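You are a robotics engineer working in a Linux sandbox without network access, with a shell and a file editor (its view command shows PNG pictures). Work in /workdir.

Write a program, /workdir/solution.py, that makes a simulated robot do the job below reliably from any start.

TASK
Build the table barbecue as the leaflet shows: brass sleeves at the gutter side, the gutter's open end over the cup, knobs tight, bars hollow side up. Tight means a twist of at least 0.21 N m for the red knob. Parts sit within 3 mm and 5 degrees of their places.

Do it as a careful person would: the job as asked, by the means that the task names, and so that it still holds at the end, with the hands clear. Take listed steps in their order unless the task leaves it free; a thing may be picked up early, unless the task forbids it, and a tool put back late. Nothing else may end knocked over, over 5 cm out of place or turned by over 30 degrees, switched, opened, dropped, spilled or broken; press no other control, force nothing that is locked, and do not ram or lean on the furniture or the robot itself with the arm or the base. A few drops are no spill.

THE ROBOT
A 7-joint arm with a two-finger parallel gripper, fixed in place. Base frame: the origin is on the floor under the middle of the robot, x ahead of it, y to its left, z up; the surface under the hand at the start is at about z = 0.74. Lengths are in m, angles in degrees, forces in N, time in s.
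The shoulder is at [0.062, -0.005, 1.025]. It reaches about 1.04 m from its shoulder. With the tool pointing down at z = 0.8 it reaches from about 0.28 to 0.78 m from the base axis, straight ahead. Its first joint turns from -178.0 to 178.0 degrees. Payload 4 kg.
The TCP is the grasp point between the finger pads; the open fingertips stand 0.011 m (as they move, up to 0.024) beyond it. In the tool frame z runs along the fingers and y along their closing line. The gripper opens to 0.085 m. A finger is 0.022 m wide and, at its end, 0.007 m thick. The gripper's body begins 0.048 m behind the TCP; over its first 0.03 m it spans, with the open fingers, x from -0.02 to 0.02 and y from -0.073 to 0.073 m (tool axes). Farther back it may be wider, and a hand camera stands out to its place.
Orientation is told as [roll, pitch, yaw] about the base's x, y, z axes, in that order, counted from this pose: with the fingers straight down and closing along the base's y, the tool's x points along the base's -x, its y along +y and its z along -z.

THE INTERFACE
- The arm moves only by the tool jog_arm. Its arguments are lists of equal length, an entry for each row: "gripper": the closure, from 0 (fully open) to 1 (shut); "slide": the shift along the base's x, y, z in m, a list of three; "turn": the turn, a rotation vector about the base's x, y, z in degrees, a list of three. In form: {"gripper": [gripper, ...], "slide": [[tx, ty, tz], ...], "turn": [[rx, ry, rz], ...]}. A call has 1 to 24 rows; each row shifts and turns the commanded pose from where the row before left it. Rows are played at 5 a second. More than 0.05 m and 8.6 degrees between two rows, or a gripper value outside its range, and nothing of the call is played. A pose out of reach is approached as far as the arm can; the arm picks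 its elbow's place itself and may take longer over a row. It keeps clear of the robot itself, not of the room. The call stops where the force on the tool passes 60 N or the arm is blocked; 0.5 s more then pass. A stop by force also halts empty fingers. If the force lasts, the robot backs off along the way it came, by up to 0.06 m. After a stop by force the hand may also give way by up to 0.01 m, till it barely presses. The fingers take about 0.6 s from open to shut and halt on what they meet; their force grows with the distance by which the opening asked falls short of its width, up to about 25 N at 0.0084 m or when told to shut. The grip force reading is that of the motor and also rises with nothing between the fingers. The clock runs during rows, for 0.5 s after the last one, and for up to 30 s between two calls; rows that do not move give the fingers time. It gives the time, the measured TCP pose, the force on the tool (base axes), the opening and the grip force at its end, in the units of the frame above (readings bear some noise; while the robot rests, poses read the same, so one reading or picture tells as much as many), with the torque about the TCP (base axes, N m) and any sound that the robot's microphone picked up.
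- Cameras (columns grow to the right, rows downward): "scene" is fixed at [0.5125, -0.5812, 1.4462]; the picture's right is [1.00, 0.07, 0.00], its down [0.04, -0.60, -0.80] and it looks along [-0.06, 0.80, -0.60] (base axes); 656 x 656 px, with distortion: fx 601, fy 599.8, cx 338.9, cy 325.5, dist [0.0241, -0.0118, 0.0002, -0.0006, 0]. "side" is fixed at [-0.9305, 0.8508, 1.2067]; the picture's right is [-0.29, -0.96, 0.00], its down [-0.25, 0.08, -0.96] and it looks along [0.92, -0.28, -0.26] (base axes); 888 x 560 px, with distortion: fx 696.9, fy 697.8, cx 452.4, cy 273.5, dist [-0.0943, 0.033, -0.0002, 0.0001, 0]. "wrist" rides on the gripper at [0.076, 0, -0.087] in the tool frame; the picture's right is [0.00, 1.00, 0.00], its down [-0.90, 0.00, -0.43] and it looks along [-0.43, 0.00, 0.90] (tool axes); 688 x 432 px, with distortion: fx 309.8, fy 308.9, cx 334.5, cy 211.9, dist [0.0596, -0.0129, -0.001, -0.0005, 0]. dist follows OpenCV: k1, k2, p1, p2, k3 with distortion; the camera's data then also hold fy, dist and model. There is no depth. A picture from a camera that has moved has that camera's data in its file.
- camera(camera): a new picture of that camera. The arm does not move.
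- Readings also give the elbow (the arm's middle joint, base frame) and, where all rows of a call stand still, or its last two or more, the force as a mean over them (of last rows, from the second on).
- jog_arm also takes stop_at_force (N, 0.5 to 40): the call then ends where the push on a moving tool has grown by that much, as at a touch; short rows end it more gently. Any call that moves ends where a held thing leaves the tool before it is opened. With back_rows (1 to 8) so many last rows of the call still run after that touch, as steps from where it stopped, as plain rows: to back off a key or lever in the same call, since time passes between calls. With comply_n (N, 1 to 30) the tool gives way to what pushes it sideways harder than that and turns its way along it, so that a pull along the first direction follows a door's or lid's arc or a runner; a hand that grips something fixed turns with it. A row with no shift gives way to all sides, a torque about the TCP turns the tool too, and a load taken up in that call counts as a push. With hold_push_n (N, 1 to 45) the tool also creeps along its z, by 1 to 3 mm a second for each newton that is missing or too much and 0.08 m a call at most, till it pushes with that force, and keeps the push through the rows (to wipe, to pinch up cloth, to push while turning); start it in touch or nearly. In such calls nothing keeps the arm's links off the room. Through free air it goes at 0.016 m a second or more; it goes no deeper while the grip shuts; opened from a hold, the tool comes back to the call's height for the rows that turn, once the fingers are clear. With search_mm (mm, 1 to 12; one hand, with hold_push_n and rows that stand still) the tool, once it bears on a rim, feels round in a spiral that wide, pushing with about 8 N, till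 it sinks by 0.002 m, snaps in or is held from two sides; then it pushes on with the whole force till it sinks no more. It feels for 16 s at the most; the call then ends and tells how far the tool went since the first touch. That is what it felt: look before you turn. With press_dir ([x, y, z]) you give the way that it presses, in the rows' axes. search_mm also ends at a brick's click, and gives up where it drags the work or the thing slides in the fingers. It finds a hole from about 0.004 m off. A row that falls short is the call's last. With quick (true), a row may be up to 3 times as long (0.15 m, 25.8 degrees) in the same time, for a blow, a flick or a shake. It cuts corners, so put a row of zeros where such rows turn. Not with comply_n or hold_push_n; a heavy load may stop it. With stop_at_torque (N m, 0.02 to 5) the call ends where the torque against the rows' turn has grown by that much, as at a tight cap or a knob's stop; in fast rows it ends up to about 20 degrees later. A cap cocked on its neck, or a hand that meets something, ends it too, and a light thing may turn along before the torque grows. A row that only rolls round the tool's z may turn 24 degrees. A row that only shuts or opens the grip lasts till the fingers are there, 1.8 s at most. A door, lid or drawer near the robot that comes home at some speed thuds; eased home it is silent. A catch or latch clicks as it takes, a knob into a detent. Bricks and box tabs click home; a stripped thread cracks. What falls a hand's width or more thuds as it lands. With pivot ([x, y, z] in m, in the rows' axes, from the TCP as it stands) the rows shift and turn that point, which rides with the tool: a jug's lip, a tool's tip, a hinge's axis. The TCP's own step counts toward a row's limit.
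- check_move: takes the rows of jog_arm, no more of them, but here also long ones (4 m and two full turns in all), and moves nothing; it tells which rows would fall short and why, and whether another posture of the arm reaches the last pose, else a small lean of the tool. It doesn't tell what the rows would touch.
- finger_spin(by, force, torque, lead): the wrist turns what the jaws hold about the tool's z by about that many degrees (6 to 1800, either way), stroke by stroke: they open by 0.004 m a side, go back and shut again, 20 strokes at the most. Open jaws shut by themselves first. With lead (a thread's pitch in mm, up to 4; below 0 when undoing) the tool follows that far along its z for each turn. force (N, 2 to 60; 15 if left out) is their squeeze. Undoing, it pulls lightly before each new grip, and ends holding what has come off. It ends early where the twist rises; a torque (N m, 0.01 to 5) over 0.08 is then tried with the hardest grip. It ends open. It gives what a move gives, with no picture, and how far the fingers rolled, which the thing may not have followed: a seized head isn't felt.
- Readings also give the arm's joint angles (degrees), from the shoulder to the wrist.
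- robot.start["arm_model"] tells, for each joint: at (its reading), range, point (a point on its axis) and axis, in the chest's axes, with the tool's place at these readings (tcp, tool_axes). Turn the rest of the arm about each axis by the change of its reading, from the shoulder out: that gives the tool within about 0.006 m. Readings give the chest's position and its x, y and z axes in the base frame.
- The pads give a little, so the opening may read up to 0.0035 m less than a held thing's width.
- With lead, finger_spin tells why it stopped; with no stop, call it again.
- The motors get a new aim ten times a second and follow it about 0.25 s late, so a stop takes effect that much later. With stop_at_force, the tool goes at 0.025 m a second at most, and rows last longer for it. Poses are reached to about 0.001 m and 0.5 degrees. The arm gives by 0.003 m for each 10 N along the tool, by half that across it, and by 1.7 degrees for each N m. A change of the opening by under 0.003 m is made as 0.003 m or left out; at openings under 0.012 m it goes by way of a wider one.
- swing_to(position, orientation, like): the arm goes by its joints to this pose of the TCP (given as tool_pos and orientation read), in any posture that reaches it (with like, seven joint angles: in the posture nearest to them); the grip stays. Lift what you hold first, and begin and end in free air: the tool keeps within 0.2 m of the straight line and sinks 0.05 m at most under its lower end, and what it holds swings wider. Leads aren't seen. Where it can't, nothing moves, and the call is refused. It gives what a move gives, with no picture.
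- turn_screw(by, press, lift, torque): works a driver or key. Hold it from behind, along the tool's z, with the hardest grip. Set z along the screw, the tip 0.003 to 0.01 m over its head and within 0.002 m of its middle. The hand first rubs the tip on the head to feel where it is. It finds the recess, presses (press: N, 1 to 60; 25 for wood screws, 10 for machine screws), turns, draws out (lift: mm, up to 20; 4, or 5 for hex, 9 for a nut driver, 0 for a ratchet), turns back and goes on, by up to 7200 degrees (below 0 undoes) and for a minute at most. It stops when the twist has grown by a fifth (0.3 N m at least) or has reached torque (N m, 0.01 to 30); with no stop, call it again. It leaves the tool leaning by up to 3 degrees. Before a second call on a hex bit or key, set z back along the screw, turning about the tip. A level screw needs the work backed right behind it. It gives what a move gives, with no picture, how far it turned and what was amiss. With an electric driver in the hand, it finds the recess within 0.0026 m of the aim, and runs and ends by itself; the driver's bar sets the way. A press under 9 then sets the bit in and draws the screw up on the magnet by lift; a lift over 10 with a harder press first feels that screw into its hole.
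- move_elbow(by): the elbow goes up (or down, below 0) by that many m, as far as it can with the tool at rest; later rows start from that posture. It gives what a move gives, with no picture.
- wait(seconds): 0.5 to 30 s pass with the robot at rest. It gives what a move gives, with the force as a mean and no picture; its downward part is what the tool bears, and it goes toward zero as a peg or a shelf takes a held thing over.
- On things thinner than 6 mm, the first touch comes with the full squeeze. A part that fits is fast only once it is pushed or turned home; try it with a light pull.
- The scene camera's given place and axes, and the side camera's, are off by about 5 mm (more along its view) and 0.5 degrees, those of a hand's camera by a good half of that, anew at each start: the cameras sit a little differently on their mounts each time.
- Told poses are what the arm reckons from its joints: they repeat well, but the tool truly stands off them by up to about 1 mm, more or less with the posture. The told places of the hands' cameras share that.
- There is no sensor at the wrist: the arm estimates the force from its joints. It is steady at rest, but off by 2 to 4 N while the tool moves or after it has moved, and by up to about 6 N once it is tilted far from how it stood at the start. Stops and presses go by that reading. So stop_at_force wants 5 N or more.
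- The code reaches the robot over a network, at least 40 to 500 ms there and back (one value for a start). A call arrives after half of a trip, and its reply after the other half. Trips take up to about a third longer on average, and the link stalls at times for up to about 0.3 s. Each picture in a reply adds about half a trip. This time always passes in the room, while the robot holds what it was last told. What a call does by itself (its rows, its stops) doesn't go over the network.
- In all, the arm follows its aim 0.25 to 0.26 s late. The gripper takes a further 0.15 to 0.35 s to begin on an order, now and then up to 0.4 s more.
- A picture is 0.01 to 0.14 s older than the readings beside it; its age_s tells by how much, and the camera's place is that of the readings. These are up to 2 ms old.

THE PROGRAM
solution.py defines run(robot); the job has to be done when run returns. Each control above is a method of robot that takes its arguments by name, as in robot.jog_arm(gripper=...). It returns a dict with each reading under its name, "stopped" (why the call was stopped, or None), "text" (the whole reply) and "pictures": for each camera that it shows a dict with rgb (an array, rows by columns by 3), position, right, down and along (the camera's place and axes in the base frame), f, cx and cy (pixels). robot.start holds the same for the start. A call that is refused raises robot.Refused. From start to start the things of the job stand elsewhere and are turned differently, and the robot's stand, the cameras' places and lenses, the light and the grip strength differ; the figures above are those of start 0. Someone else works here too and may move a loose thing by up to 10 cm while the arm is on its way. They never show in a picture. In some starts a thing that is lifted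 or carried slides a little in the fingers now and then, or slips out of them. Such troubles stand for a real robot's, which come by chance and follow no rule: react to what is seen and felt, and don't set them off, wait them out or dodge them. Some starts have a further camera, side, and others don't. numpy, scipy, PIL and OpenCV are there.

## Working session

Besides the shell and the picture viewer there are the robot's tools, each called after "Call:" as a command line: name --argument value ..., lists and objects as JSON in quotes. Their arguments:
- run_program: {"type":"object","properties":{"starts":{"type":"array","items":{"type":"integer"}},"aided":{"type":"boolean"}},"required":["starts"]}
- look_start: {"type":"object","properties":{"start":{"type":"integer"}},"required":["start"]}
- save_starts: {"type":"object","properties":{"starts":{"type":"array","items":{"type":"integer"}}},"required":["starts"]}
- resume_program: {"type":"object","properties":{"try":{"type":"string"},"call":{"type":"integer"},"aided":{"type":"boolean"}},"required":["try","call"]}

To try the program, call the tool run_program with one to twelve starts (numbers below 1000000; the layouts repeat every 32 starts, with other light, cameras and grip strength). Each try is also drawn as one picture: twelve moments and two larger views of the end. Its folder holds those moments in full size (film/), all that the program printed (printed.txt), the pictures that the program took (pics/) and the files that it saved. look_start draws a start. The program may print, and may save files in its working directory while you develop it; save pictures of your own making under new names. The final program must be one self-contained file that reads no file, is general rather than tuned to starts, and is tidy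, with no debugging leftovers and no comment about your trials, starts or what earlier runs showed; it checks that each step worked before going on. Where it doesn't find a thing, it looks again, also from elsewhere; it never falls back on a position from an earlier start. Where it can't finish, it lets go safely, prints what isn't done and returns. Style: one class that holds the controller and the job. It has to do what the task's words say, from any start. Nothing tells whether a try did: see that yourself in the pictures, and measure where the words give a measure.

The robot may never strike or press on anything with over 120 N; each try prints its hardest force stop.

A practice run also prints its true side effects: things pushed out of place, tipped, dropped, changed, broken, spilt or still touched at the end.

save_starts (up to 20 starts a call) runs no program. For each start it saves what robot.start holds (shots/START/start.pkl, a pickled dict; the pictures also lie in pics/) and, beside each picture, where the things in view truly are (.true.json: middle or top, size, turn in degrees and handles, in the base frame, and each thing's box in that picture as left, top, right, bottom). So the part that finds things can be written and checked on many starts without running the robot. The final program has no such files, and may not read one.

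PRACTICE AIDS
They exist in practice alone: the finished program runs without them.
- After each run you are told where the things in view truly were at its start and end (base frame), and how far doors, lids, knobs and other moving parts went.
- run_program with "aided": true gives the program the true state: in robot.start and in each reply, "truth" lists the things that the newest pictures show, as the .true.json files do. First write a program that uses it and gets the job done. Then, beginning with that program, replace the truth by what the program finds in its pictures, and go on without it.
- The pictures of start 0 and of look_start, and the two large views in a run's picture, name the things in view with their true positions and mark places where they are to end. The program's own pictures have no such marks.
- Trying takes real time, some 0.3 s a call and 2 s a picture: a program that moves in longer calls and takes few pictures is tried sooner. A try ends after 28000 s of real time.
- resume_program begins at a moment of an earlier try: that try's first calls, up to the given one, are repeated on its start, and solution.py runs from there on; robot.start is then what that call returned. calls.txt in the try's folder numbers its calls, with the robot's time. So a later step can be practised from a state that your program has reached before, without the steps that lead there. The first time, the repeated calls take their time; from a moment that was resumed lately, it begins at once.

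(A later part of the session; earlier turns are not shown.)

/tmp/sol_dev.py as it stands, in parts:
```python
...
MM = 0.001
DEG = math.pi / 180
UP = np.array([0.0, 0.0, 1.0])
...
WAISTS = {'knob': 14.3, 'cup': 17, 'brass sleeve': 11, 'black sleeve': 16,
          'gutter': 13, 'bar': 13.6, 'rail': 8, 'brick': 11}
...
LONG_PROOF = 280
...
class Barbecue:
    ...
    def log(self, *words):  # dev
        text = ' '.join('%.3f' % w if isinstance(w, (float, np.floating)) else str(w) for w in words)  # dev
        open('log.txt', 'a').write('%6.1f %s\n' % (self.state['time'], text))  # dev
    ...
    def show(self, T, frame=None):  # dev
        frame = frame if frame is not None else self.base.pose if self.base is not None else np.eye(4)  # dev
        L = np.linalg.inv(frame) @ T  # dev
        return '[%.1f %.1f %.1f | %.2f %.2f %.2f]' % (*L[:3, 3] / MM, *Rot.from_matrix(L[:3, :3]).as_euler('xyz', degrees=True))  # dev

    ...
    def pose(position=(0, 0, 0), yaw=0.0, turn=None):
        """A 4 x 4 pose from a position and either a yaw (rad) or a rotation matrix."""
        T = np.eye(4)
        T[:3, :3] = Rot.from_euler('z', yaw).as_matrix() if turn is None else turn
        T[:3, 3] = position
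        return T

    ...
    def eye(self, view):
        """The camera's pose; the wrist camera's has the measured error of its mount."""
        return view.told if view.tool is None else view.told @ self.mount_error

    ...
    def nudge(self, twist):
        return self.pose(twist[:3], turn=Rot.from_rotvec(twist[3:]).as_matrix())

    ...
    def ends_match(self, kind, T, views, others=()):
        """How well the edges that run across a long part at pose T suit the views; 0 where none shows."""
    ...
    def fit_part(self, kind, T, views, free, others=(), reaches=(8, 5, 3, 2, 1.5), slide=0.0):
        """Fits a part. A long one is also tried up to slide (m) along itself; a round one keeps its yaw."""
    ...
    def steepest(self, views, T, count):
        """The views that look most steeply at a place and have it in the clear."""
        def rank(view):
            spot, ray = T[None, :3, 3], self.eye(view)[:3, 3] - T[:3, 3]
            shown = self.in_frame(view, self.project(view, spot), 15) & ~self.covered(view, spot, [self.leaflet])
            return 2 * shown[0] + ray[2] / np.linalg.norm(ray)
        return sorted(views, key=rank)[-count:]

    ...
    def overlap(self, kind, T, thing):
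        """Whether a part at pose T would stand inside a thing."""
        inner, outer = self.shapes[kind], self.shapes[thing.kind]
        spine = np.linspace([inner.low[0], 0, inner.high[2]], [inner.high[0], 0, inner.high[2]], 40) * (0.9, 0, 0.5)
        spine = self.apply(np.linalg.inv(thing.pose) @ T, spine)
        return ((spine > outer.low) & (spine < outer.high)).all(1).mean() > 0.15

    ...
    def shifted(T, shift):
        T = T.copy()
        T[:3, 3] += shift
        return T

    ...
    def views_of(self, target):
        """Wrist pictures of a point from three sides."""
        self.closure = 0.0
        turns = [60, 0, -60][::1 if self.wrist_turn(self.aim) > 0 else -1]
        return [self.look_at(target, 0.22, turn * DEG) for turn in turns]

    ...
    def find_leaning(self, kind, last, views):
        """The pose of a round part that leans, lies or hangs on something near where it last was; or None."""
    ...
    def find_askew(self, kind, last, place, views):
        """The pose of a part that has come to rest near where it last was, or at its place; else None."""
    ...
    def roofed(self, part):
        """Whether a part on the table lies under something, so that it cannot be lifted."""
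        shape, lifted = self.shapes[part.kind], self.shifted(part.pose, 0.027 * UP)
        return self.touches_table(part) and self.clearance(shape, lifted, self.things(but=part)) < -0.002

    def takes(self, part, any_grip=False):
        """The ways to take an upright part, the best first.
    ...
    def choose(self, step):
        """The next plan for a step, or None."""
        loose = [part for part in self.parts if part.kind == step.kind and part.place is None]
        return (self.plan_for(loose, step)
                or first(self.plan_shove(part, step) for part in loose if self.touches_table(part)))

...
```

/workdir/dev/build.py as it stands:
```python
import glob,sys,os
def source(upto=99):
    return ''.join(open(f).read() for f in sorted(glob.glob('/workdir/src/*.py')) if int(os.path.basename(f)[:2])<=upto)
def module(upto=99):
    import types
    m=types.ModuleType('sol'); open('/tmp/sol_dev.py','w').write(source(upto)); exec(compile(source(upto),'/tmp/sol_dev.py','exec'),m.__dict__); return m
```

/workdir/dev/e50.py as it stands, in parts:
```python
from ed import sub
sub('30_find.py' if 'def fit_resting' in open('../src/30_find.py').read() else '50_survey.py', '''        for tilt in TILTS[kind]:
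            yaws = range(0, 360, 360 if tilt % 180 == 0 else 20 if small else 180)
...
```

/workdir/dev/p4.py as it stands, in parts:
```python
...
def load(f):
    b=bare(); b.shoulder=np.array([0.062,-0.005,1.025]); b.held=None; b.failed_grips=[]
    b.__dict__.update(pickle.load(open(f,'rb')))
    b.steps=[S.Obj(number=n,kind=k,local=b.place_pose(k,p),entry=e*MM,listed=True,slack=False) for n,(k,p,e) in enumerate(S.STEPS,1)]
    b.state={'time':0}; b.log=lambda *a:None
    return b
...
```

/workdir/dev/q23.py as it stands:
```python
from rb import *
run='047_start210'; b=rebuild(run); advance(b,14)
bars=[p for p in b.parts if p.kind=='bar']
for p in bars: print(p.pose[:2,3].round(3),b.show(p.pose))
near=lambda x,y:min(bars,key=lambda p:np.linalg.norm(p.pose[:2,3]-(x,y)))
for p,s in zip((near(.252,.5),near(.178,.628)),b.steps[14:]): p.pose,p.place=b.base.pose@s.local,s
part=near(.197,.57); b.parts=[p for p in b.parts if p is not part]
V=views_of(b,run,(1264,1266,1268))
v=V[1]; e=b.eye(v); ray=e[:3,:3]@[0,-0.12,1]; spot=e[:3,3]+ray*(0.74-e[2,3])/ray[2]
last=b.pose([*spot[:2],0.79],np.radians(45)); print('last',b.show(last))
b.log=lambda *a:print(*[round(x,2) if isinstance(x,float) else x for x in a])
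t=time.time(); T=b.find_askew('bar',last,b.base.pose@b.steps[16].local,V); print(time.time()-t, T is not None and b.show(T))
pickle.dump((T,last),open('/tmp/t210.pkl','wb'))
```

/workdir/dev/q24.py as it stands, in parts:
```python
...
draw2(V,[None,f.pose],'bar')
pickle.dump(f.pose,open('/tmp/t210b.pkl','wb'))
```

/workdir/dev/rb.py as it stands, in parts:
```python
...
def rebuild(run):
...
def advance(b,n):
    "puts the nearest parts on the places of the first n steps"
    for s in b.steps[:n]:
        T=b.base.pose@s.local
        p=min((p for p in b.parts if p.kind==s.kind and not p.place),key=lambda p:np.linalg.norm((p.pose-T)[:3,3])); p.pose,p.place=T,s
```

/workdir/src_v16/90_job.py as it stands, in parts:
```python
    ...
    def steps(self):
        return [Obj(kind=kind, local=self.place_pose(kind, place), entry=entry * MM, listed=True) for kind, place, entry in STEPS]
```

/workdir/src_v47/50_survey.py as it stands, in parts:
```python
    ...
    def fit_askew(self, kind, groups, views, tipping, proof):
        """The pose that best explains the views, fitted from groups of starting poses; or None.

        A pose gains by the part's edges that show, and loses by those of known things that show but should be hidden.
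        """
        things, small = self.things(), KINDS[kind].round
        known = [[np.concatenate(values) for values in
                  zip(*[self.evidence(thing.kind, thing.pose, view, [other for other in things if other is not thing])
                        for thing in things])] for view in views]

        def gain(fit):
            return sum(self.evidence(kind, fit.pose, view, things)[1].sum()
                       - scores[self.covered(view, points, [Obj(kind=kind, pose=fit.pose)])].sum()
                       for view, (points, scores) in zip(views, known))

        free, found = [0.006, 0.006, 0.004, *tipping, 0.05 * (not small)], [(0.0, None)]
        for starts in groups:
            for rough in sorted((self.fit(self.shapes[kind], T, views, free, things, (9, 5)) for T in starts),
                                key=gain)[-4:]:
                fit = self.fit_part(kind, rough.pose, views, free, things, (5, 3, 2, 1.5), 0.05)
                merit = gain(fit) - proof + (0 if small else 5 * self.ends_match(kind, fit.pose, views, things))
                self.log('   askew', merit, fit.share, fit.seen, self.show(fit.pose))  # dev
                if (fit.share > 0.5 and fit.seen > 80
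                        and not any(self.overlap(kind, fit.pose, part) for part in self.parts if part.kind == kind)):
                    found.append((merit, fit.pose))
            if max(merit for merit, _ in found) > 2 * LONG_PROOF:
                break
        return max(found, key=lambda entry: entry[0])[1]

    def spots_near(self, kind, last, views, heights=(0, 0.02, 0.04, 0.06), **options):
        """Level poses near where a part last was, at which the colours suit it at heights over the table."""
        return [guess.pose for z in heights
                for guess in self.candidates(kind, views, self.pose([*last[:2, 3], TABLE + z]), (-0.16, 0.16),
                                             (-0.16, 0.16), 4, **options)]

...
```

View /tmp/a.png

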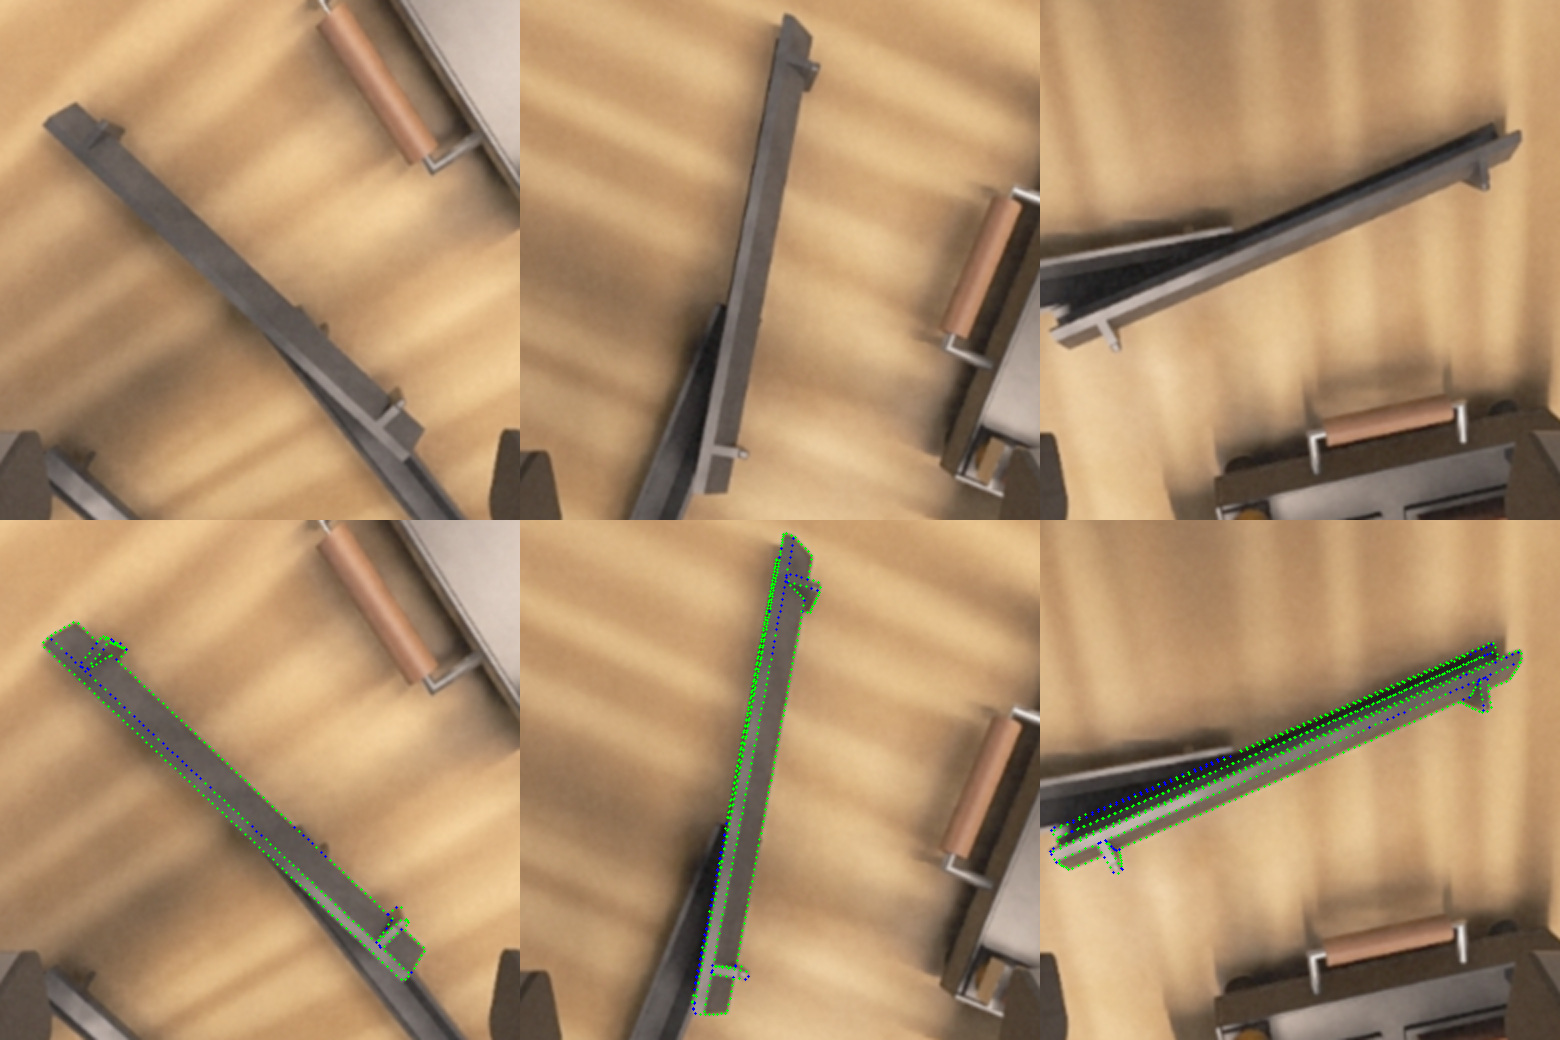

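```bash
cd /workdir/dev; cat > e54.py <<'E'
from ed import sub
f='50_survey.py'
old=open('../src/'+f).read()
a=old.index("        free, found = [0.006, 0.006, 0.004, *tipping"); b=old.index('    def spots_near(')
new='''        def rated(starts):
            for T in starts:
                fit = self.fit_part(kind, T, views, free, things, (5, 3, 2, 1.5), 0.05)
                fit.merit = gain(fit) - proof + (0 if small else 5 * self.ends_match(kind, fit.pose, views, things))
                self.log('   askew', fit.merit, fit.share, fit.seen, self.show(fit.pose))  # dev
                if fit.seen > 80 and not any(part.kind == kind and self.overlap(kind, fit.pose, part)
                                             for part in self.parts):
                    yield fit

        free, fits, waist = [0.006, 0.006, 0.004, *tipping, 0.05 * (not small)], [], WAISTS[kind] * MM * UP
        for starts in groups:
            rough = sorted((self.fit(self.shapes[kind], T, views, free, things, (9, 5)) for T in starts), key=gain)
            fits = sorted([*fits, *rated(fit.pose for fit in rough[-4:])], key=lambda fit: -fit.merit)
            if fits and not small and fits[0].share < 0.75 and fits[0].merit > -proof:
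                rolls = [self.pose(waist) @ self.nudge([0, 0, 0, roll, 0, 0]) @ self.pose(-waist)
                         for roll in np.array([-24, -12, 12, 24]) * DEG]
                fits = sorted([*fits, *rated(fits[0].pose @ rolls)], key=lambda fit: -fit.merit)
            if fits and fits[0].merit > 2 * LONG_PROOF and fits[0].share > 0.5:
                break
        return next((fit.pose for fit in fits if fit.merit > 0 and fit.share > 0.5), None)

'''
open('../src/'+f,'w').write(old[:a]+new+old[b:])
E
python e54.py; (time python q23.py) 2>&1 | tail -n +7 &
cat > q25.py <<'E'
exec(open('q23.py').read().split("b.log=lambda")[0].replace("for p in bars: print","for p in []: print"))
part.pose=pickle.load(open('/tmp/t210b.pkl','rb')); b.parts.append(part)
t=time.time(); q=b.choose(b.steps[16]); print('on bar',q and (q.part is part,q.pitch,q.step.listed,b.show(q.goal,np.eye(4))),time.time()-t, b.roofed(near(.217,.527)))
for p,s in zip([p for p in bars if not p.place and p is not part],b.steps[16:]): p.pose,p.place=b.base.pose@s.local,s
part.pose=b.pose([.466,.79,.74],np.radians(103)); print(b.show(part.pose),b.show(b.leaflet.pose), b.table.bounds)
t=time.time(); q=b.choose(b.steps[19]); print('by leaflet',q and (q.grip is None,q.cost),time.time()-t,len(b.takes(part,True)))
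E
python q25.py; wait
```

```text
last [-254.2 -33.7 50.0 | 0.00 0.00 90.31]
on bar (True, 0, False, '[-345.3 -150.0 3.2 | 20.00 0.00 -90.00]') 1.7080209255218506 False
[-280.7 187.1 0.0 | 0.00 0.00 148.31] [-41.6 157.9 -1.4 | 0.05 -0.02 -5.96] [[-0.5975 -0.32  ]
 [ 0.5975  0.3625]]
by leaflet None 0.4529287815093994 0
last [-254.2 -33.7 50.0 | 0.00 0.00 90.31]
   askew -520.6 0.28 2442 [-281.9 -20.5 3.0 | 9.33 6.54 98.73]
   askew -328.88 0.52 2447 [-268.4 -170.9 9.2 | -9.31 -0.63 90.03]
   askew -286.82 0.5 2431 [-269.1 -168.7 10.1 | -0.92 0.50 89.97]
   askew -284.36 0.53 2441 [-268.8 -161.6 9.2 | -8.31 -0.49 89.99]
   askew -465.69 0.5 1524 [-259.2 -219.0 25.6 | -92.47 0.11 90.07]
   askew -187.54 0.46 1311 [-62.0 6.2 46.6 | -99.39 -2.84 -179.17]
   askew -597.28 0.5 1715 [-254.4 -148.9 27.2 | -93.41 0.22 90.14]
   askew 43.28 0.52 1612 [-261.1 -31.2 27.9 | -97.46 6.00 101.25]
   askew 100.4 0.57 1725 [-261.8 -31.1 29.4 | -123.78 6.15 101.27]
   askew -4.27 0.55 1414 [-259.8 -29.9 31.9 | -110.66 6.08 101.31]
   askew 850.23 0.68 2129 [-260.2 -31.6 23.7 | -81.04 7.63 100.91]
   askew 1329.5 0.84 2128 [-259.7 -31.8 21.9 | -80.74 6.05 101.32]
36.88573622703552 [-259.7 -31.8 21.9 | -80.74 6.05 101.32]

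real	0m37.808s
user	0m37.371s
sys	0m0.129s
```

```bash
cd /workdir && cp -r src src_v52 && python dev/final.py -l -w && awk 'length>120' solution.py | wc -l && wc -l solution.py && python -c "import solution; print(solution.run)" && grep -n "# dev\|open(\|imwrite\|np.save\|pickle" solution.py | head
```

```text
unused attrs {None}
2004 lines 0 long
0
2003 solution.py
<function run at 0x7f4094521800>
```

```bash
cd /workdir && grep -n "    def " solution.py | head -150 && sed -n "$(grep -n 'def fit_askew' solution.py | cut -d: -f1),+70p" solution.py
```

```text
99:    def __init__(self, robot):
119:    def pose(position=(0, 0, 0), yaw=0.0, turn=None):
127:    def apply(T, points):
131:    def yaw_of(T):
134:    def grounded(self, T):
139:    def angle_between(A, B):
144:    def prism(axis, outline, start, end):
155:    def box(self, x0, x1, y0, y1, z0, z1):
158:    def rod(self, x, y, radius, z0, z1):
165:    def shape(self, solids, rings=(), step=3.0, filler=()):
194:    def is_crease(solids, points, tangents):
208:    def hidden(solids, points, eye):
222:    def contour(self, shape, eye):
238:    def clearance(self, shape, T, things, table=True):
252:    def make_shapes(self):
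291:    def tip_length(width):
295:    def hand_shape(self, width):
315:    def view_of(self, picture, width=None):
329:    def eye(self, view):
333:    def project(self, view, points):
348:    def sample(image, uv, how=cv2.INTER_LINEAR):
353:    def in_frame(view, uv, margin=4):
357:    def covered(self, view, points, things):
374:    def visible_edges(self, view, shape, T, others=()):
389:    def match_edges(self, edges, reach):
412:    def edge_slopes(self, edges, points):
419:    def nudge(self, twist):
422:    def fit(self, shape, T, views, free, others=(), reaches=(5, 3, 2, 1.5), mount=False, level=False):
453:    def ends_match(self, kind, T, views, others=()):
462:    def fit_part(self, kind, T, views, free, others=(), reaches=(8, 5, 3, 2, 1.5), slide=0.0):
483:    def tints(self, view):
504:    def clear_pixels(self, view, things):
518:    def tint_map(self, tint, levels, views, ground, things=()):
530:    def ground(self, frame, xs, ys, margin=0.0):
536:    def stencil(kind, yaw):
547:    def candidates(self, kind, views, frame, xs, ys, count, things=(), any_tint=False):
568:    def on_table(self, points, margin=0.0):
572:    def measure_table(self, views):
579:    def find_leaflet(self, scene, views):
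589:    def fit_lying(self, kind, T, views, others, slack=0.005, reaches=(5, 3, 2, 1.5), slide=0.0):
596:    def resting(self, kind, tilt):
603:    def footing(self, kind, T):
608:    def tilt_of(kind, T):
612:    def end_for_end(self, kind, T):
616:    def fit_resting(self, kind, T, views, others):
618:        def merit(fit):
634:    def boss_shows(self, kind, T, views):
647:    def gutter_way(self, T, views, others):
653:    def steepest(self, views, T, count):
655:        def rank(view):
661:    def missing(self, kind):
664:    def sight(self, kind, views, xs, ys, any_tint):
676:    def find_parts(self, views, xs, ys):
691:    def overlap(self, kind, T, thing):
698:    def things(self, but=None):
703:    def hand_pose(self, position, yaw, lean=(0, 0, 0)):
708:    def yaw_and_lean(self, T):
714:    def bearing(self, position):
717:    def wrist_turn(self, T):
721:    def stretch(self, T):
725:    def wrist_bend(self, T):
733:    def note(self, reply):
743:    def near(self, A, B, distance, degrees):
746:    def within_reach(self, T):
753:    def path(self, start, goal, pace):
779:    def room(self, T):
787:    def travel(self, goal):
806:    def tool_with(self, joints):
814:    def swing(self, joints):
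826:    def straighten(self):
848:    def detour(self, goal, pace):
872:    def route(self, goal, pace):
892:    def rise(self, height, **options):
895:    def play(self, poses, **options):
910:    def move(self, *goals, pace=0.04, **options):
917:    def shifted(T, shift):
922:    def set_opening(self, width):
926:    def settle(self, goal, tolerance, **options):
938:    def look(self, camera='wrist'):
945:    def match_readings(self, camera):
952:    def viewpoint(self, target, height, turn=0.0):
963:    def look_at(self, target, height, turn=0.0):
968:    def views_of(self, target):
976:    def guess_base(self, views, xs, ys):
984:    def measure_base(self, rough):
1006:    def note_base(self, T):
1013:    def follow_base(self, views):
1023:    def find_base(self, scene):
1035:    def table_views(self, turn=0.0):
1043:    def survey(self):
1057:    def rests_on_table(self, part):
1061:    def touches_table(self, part):
1066:    def rescan(self, views, bounds):
1068:        def stays(part):
1080:    def look_again(self, turns=(0, -70)):
1089:    def heights(self, points, things):
1102:    def dropped(self, kind, T, roll, things):
1113:    def evidence(self, kind, T, view, others):
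1119:    def fit_askew(self, kind, groups, views, tipping, proof):
1129:        def gain(fit):
1134:        def rated(starts):
1154:    def spots_near(self, kind, last, views, heights=(0, 0.02, 0.04, 0.06), **options):
1160:    def find_leaning(self, kind, last, views):
1175:    def find_askew(self, kind, last, place, views):
1187:    def search(self, part, last, step):
1214:    def grip_width(kind):
1217:    def grip_pose(self, kind, pitch, cant=0.0):
1226:    def turnings(self, kind, T):
1231:    def strain(self, T, rise):
1249:    def crowding(self, hand, T, things):
1261:    def best_hold(self, poses, grip, rise, things, opening):
1270:    def stroke(self, foot, grip, things):
1280:    def place_pose(self, kind, place):
1285:    def rolled(self, kind, T, roll):
1290:    def best_release(self, step, grip, things):
1304:    def roofed(self, part):
1309:    def takes(self, part, any_grip=False):
1333:    def plan(self, takes, step):
1344:    def free_spots(self, part):
1352:        def effort(local):
1364:    def ready(part, T, planner):
1371:    def plan_halfway(self, part, step):
1380:    def righting_grip(self, kind, tilts, side, lean, endwise, height):
1398:    def plan_righting(self, part, relay=True):
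1431:    def plan_rolling(self, part):
1469:    def drawn_out(self, T):
1473:    def plan_push(self, part, frame, line, end):
1493:    def plan_drag(self, part, frame, way, end):
1509:    def plan_shove(self, part, step):
1530:    def plan_for(self, parts, step):
1535:        def cost(plan):
1550:    def choose(self, step):
1558:    def recheck(self, part, view, slack, slide=0.0, before=0.0):
1572:    def holding(self):
1575:    def take(self, plan):
1579:        def tool_for(rise):
1614:    def push(self, plan):
1634:    def lower(self, goal, past):
1645:    def see_held(self, view):
1664:    def see_base(self, views, known):
1673:    def tool_at(self, plan, base, rise):
1677:    def bring(self, plan):
1698:    def bear(self, **options):
1703:    def set_in(self, plan, base):
1713:        def gap():
1729:    def put(self, plan):
1742:    def put_aside(self):
1752:    def let_go(self, spare=0.006):
1761:    def let_fall(self):
1772:    def misfit(self, part, local, views):
    def fit_askew(self, kind, groups, views, tipping, proof):
        """The pose that best explains the views, fitted from groups of starting poses; or None.

        A pose gains by the part's edges that show, and loses by those of known things that show but should be hidden.
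        """
        things, small = self.things(), KINDS[kind].round
        known = [[np.concatenate(values) for values in
                  zip(*[self.evidence(thing.kind, thing.pose, view, [other for other in things if other is not thing])
                        for thing in things])] for view in views]

        def gain(fit):
            return sum(self.evidence(kind, fit.pose, view, things)[1].sum()
                       - scores[self.covered(view, points, [Obj(kind=kind, pose=fit.pose)])].sum()
                       for view, (points, scores) in zip(views, known))

        def rated(starts):
            for T in starts:
                fit = self.fit_part(kind, T, views, free, things, (5, 3, 2, 1.5), 0.05)
                fit.merit = gain(fit) - proof + (0 if small else 5 * self.ends_match(kind, fit.pose, views, things))
                if fit.seen > 80 and not any(part.kind == kind and self.overlap(kind, fit.pose, part)
                                             for part in self.parts):
                    yield fit

        free, fits, waist = [0.006, 0.006, 0.004, *tipping, 0.05 * (not small)], [], WAISTS[kind] * MM * UP
        for starts in groups:
            rough = sorted((self.fit(self.shapes[kind], T, views, free, things, (9, 5)) for T in starts), key=gain)
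            fits = sorted([*fits, *rated(fit.pose for fit in rough[-4:])], key=lambda fit: -fit.merit)
            if fits and not small and fits[0].share < 0.75 and fits[0].merit > -proof:
                rolls = [self.pose(waist) @ self.nudge([0, 0, 0, roll, 0, 0]) @ self.pose(-waist)
                         for roll in np.array([-24, -12, 12, 24]) * DEG]
                fits = sorted([*fits, *rated(fits[0].pose @ rolls)], key=lambda fit: -fit.merit)
            if fits and fits[0].merit > 2 * LONG_PROOF and fits[0].share > 0.5:
                break
        return next((fit.pose for fit in fits if fit.merit > 0 and fit.share > 0.5), None)

    def spots_near(self, kind, last, views, heights=(0, 0.02, 0.04, 0.06), **options):
        """Level poses near where a part last was, at which the colours suit it at heights over the table."""
        return [guess.pose for z in heights
                for guess in self.candidates(kind, views, self.pose([*last[:2, 3], TABLE + z]), (-0.16, 0.16),
                                             (-0.16, 0.16), 4, **options)]

    def find_leaning(self, kind, last, views):
        """The pose of a round part that leans, lies or hangs on something near where it last was; or None."""
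        things, turns = self.things(), [self.pose(yaw=yaw * DEG) for yaw in range(0, 360, 45)]
        spots = [*{tuple(np.round(T[:2, 3] / 0.01)): (T, things) for T in self.spots_near(kind, last, views)}.values()]
        spots += [(T, []) for T in self.spots_near(kind, last, views, (0,), things=things, any_tint=True)]
        groups = [[self.dropped(kind, T @ turn, tilt, under) for T, under in spots
                   for turn in (turns if tilt % 180 else turns[:1])] for tilt in range(0, 181, 45)]
        groups.append([self.shifted(last, -z * UP) @ turn @ self.nudge([0, 0, 0, 0, 0.35, 0])
                       for z in (0.015, 0.025) for turn in turns])
        T = self.fit_askew(kind, groups, views, (0.25, 0.25), LEANING_PROOF)
        if T is None or self.clearance(self.shapes[kind], T, [self.leaflet], table=False) < -0.004:
            return None
        sunk = max(-self.clearance(self.shapes[kind], T, []), 0.0)
        return self.shifted(T, sunk * UP) @ self.pose(yaw=math.atan2(-T[2, 1], -T[2, 0]))

    def find_askew(self, kind, last, place, views):
        """The pose of a part that has come to rest near where it last was, or at its place; else None."""
        things, steps = self.things(), np.arange(-4, 5) * 0.01
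        if KINDS[kind].round:
            spots = [last @ self.pose([x, y, 0]) for x in steps[1:-1] for y in steps[1:-1]]
        else:
            spots = [last @ self.pose([x, y, 0], yaw * DEG) for x in steps[2::4] for y in steps for yaw in (-7, 0, 7)]
        spots += self.spots_near(kind, last, views)
        groups = [[self.dropped(kind, T, roll, things) for T in spots] for roll in ROLLS.get(kind, (0,))]
        groups[0] += [self.shifted(place, z * UP) for z in (0, 0.005, 0.01) if self.near(last, place, 0.08, 180)]
        return self.fit_askew(kind, groups, views, (0.1, 0.05), 0 if KINDS[kind].round else LONG_PROOF)

    def search(self, part, last, step):
        """Finds a part again that was last known at a pose. Returns it if it lies askew or on the base."""
        self.parts = [other for other in self.parts if other is not part]
```

```bash
cd /workdir && cat dev/q23.py; cat dev/rb.py; ls dev; ls runs 2>/dev/null | tail; ls
```

```text
from rb import *
run='047_start210'; b=rebuild(run); advance(b,14)
bars=[p for p in b.parts if p.kind=='bar']
for p in bars: print(p.pose[:2,3].round(3),b.show(p.pose))
near=lambda x,y:min(bars,key=lambda p:np.linalg.norm(p.pose[:2,3]-(x,y)))
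for p,s in zip((near(.252,.5),near(.178,.628)),b.steps[14:]): p.pose,p.place=b.base.pose@s.local,s
part=near(.197,.57); b.parts=[p for p in b.parts if p is not part]
V=views_of(b,run,(1264,1266,1268))
v=V[1]; e=b.eye(v); ray=e[:3,:3]@[0,-0.12,1]; spot=e[:3,3]+ray*(0.74-e[2,3])/ray[2]
last=b.pose([*spot[:2],0.79],np.radians(45)); print('last',b.show(last))
b.log=lambda *a:print(*[round(x,2) if isinstance(x,float) else x for x in a])
t=time.time(); T=b.find_askew('bar',last,b.base.pose@b.steps[16].local,V); print(time.time()-t, T is not None and b.show(T))
pickle.dump((T,last),open('/tmp/t210.pkl','wb'))
from q10 import *
import os,warnings,pickle; warnings.simplefilter('ignore')
def pic(run,f):
    f='/workdir/runs/%s/pics/%s'%(run,f); p=json.load(open(f[:-3]+'json')); p['rgb']=np.array(Image.open(f).convert('RGB')); return p
def rebuild(run):
    cache='/tmp/%s.pkl'%run
    if os.path.exists(cache): return load(cache)
    b=bare(); b.shoulder=np.array([0.062,-0.005,1.025]); b.held=None; b.failed_grips=[]; b.state={'time':0}; b.log=lambda *a:None
    files=sorted([f for f in os.listdir('/workdir/runs/%s/pics'%run) if f.endswith('png')],key=lambda f:int(f.split('_')[0]))
    it=iter([f for f in files if not f.startswith('000')])
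    def look(camera='wrist'):
        f=next(it); assert camera in f,f
        return b.view_of(pic(run,f),0.085 if camera=='wrist' else None)
    b.look=look; b.look_at=lambda *a:look(); b.aim=b.hand_pose([0.37,0.2,1],0); b.set_opening=lambda w:0; b.straighten=lambda:0
    b.robot=S.Obj(start={'pictures':{'scene':pic(run,'000_scene.png')}})
    assert b.survey()
    pickle.dump(dict(base=b.base,leaflet=b.leaflet,table=b.table,parts=b.parts,mount_error=b.mount_error,wood=b.wood,mount=b.mount),open(cache,'wb'))
    return load(cache)
def advance(b,n):
    "puts the nearest parts on the places of the first n steps"
    for s in b.steps[:n]:
        T=b.base.pose@s.local
        p=min((p for p in b.parts if p.kind==s.kind and not p.place),key=lambda p:np.linalg.norm((p.pose-T)[:3,3])); p.pose,p.place=T,s
a1.py
arm0.py
bars.py
bp.py
build.py
c1.py
c2.py
c3.py
c4.py
cond.py
e1.py
e50.py
e51.py
e52.py
e53.py
e54.py
ed.py
ev.py
final.py
g1.py
g2.py
g3.py
geo.py
grade.py
h1.py
h2.py
k1.py
k2.py
k3.py
k4.py
k5.py
k6.py
k7.py
k8.py
k9.py
leaf.py
mk.py
mont.py
p1.py
p2.py
p3.py
p4.py
p5.py
pfit.py
pk.py
pv.py
q1.py
q10.py
q11.py
q12.py
q13.py
q2.py
q20.py
q21.py
q22.py
q23.py
q24.py
q25.py
q3.py
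q4.py
q5.py
q6.py
q7.py
q8.py
q9.py
rb.py
reach.py
resume.py
t1.py
t2.py
t3.py
t4.py
t5.py
t6.py
tab.py
tr.py
vis.py
x1.py
x10.py
x11.py
x12.py
x13.py
x14.py
x15.py
x16.py
x17.py
x18.py
x19.py
x2.py
x20.py
x21.py
x22.py
x23.py
x3.py
x4.py
x5.py
x6.py
x7.py
x8.py
x9.py
047_start209
047_start210
047_start211
048_start201
048_start202
048_start206
049_start206
050_start202
050_start206
051_start206
__pycache__
dev
pics
runs
shots
solution.py
src
src_v16
src_v18
src_v19
src_v22
src_v23
src_v30
src_v31
src_v42
src_v45
src_v47
src_v52
start0
v
```

```bash
cd /workdir/dev && cat > q26.py <<'E'
from rb import *
run='047_start210'; b=rebuild(run); advance(b,3)
b.log=lambda *a:0
files=sorted([f for f in os.listdir('/workdir/runs/%s/pics'%run) if f.endswith('wrist.png')],key=lambda f:int(f.split('_')[0]))
nums=[int(f.split('_')[0]) for f in files[1:14]]
V=views_of(b,run,nums)
for kind in ('black','red' if 'red' in S.KINDS else list(S.KINDS)[6]):
    part=[p for p in b.parts if p.kind==kind][0]; b.parts=[p for p in b.parts if p is not part]
    W=b.steepest(V,part.pose,3)
    last=b.shifted(part.pose,np.array([0.01,0.01,0.04]))
    t=time.time(); T=b.find_leaning(kind,last,W); print(kind,'leaning',round(time.time()-t,1),b.show(part.pose),T is not None and b.show(T))
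    t=time.time(); T=b.find_askew(kind,last,b.base.pose@b.steps[5].local,W); print(kind,'askew',round(time.time()-t,1),T is not None and b.show(T))
    b.parts.append(part)
E
timeout 400 python q26.py
```

```text
Traceback (most recent call last):
  File "/workdir/dev/q26.py", line 8, in <module>
    part=[p for p in b.parts if p.kind==kind][0]; b.parts=[p for p in b.parts if p is not part]
         ~~~~~~~~~~~~~~~~~~~~~~~~~~~~~~~~~~~~^^^
IndexError: list index out of range
```

```bash
cd /workdir/dev && sed -n 1,98p ../solution.py
```

```text
"""Builds the table barbecue as its leaflet shows."""
import itertools
import math
from types import SimpleNamespace as Obj

import cv2
import numpy as np
from scipy.spatial import ConvexHull
from scipy.spatial.transform import Rotation as Rot

MM = 0.001
DEG = math.pi / 180
UP = np.array([0.0, 0.0, 1.0])
TABLE = 0.74
MOUNT_SPREAD = (3 * MM, 3 * MM, 6 * MM) + (0.4 * DEG,) * 3
FINGERS_DOWN = np.diag([-1.0, 1.0, -1.0])
FULL_OPENING = 0.085
UPPER_ARM, FOREARM, HAND_LENGTH = 0.4208, 0.3143, 0.3095
STRETCH = (0.26, 0.725)
WRIST_TURN = 150 * DEG
BEARING = dict(hold_push_n=8, press_dir=[0, 0, -1])
CELL = 2.5 * MM
CLEAR_FIT = 0.62

# Colours as log(red / green) and log(green / blue), counted from the table's wood, with their spread.
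TINTS = {'wood': ((0.0, 0.0), 0.045), 'grey': ((-0.19, -0.35), 0.09), 'clay': ((0.16, -0.08), 0.045),
         'red': ((0.7, -0.3), 0.17), 'copper': ((0.27, 0.18), 0.1), 'brass': ((0.03, 0.32), 0.1)}

# For each kind: how many there are, its colour, its footprint, two heights at which it fills that footprint,
# how far over its foot the fingertips stay (all in mm), and the pitch of the hand that suits it (degrees).
KINDS = {
    'base': Obj(count=1, tint='grey', size=(300, 190), levels=(22, 46), round=False),
    'brick': Obj(count=2, tint='clay', size=(200, 55), levels=(2, 20), round=False, tips=7, pitch=20),
    'gutter': Obj(count=1, tint='copper', size=(250, 26), levels=(8, 18), round=False, tips=5, pitch=20),
    'bar': Obj(count=6, tint='grey', size=(230, 24), levels=(15, 21), round=False, tips=9, pitch=20),
    'rail': Obj(count=2, tint='grey', size=(300, 18), levels=(3, 11), round=False, tips=2.5, pitch=10),
    'knob': Obj(count=4, tint='red', size=(28, 28), levels=(7, 20), round=True, tips=4, pitch=10),
    'cup': Obj(count=1, tint='grey', size=(35, 35), levels=(32, 34), round=True, tips=11, pitch=10),
    'brass sleeve': Obj(count=2, tint='brass', size=(21, 21), levels=(5, 20), round=True, tips=4, pitch=10),
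    'black sleeve': Obj(count=2, tint='grey', size=(21, 21), levels=(5, 30), round=True, tips=9, pitch=10)}

# For the kinds that can topple: the height of their middle (mm), and the tilts (degrees) at which they come to rest.
WAISTS = {'knob': 14.3, 'cup': 17, 'brass sleeve': 11, 'black sleeve': 16,
          'gutter': 13, 'bar': 13.6, 'rail': 8, 'brick': 11}
TILTS = {'knob': (0, 51, 90, 180), 'cup': (0, 90), 'brass sleeve': (0, 90), 'black sleeve': (0, 90),
         'gutter': (0, 90, 180), 'bar': (0, 90, 180), 'rail': (0, 90, 180)}

# How far (degrees) a long part that has fallen may lie rolled over, and how many edge samples it takes to believe it.
ROLLS = dict.fromkeys(('gutter', 'rail', 'bar'), (0, -90, 90, 180, -45, 45)) | {'brick': (0, -15, 15)}
LONG_PROOF = 280
LEANING_PROOF = 35

# For a long part at a tilt: its width as it lies and in the grip, and the height of the fingertips (mm); then its tilt
# in the grip and the one from which it falls on by itself (degrees). A bar rolls as the fingers pinch its flank.
SIDE_GRIPS = {('bar', 90): (17, 6, 17.5, 45, 20), ('bar', 180): (24, 24, 1, 180, 95),
              ('gutter', 90): (14, 14, 12, 90, 35), ('gutter', 180): (26, 26, 9, 180, 117),
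              ('rail', 90): (16, 16, 12, 90, 35), ('rail', 180): (18, 18, 11, 180, 120)}

# Where (mm from its middle) a long part can be gripped.
SHIFTS = (0, 40, -40, 80, -80)

# Where a long part passes on its way in from the base's end: x, y (mm, in the base's frame) and its turn (degrees).
BETWEEN_POSTS = ((330, -100, -25), (135, -10, -8), (0, 0, 0))
GATES = {'brick': BETWEEN_POSTS, 'rail': BETWEEN_POSTS, 'bar': ((240, 0, 0), (135, 0, 0))}

# The leaflet's steps. Places are in mm in the base's frame: x towards the cup's end, y away from the gutter's side.
# Each has the height over it at which the part meets what holds it.
STEPS = ([('brick', (0, y, 24.3), 5) for y in (40.4, -40.4)]
         + [('cup', (131.6, -120, 9), 6.5), ('gutter', (0, -116, 50), 6)]
         + [('brass sleeve', (x, -80, 50), 48) for x in (-135, 135)]
         + [('black sleeve', (x, 80, 50), 58) for x in (-135, 135)]
         + [('rail', (0, 80, 82), 26), ('rail', (0, -80, 72), 26)]
         + [('knob', (x, y, z), 10) for y, z in ((80, 98), (-80, 88)) for x in (-135, 135)]
         + [('bar', (x, 0, 79.3), 9) for x in range(100, -101, -40)])
BAR_SLOPE = math.atan2(10, 160)
BAR_LIP = np.array([0, -12, 17.2]) * MM
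ON_POSTS = ('brass sleeve', 'black sleeve', 'rail', 'knob')
DRAGGED = ('brass sleeve', 'black sleeve', 'knob')
MOST_ROLL = {'brick': 10, 'rail': 20}
THREAD_LEAD = 1.25 * MM / (2 * math.pi)
THREAD_LENGTH = 8 * MM
RIDGE = 30 * DEG
TIGHT = 0.21
KNOB_GRIP = 27
KNOB_ROOM = 0.04


def wrap(angle):
    return (angle + math.pi) % (2 * math.pi) - math.pi


def first(plans):
    return next(filter(None, plans), None)


class Barbecue:
    """The controller and the job."""
```

```bash
cd /workdir/dev && sed -i "s/for kind in .*/for kind in ('black sleeve','knob'):/" q26.py && timeout 400 python q26.py
```

```text
black sleeve leaning 31.4 [63.8 -263.7 0.0 | 0.00 0.00 -0.00] [63.7 -263.1 1.6 | 0.00 0.40 45.94]
black sleeve askew 4.6 [63.7 -263.1 1.6 | -0.00 0.39 45.32]
knob leaning 14.9 [249.0 5.5 -0.0 | -0.00 0.00 0.00] [249.3 5.5 1.7 | 0.00 1.17 -169.50]
knob askew 3.8 [249.2 5.6 1.8 | 0.27 -0.76 -0.03]
```

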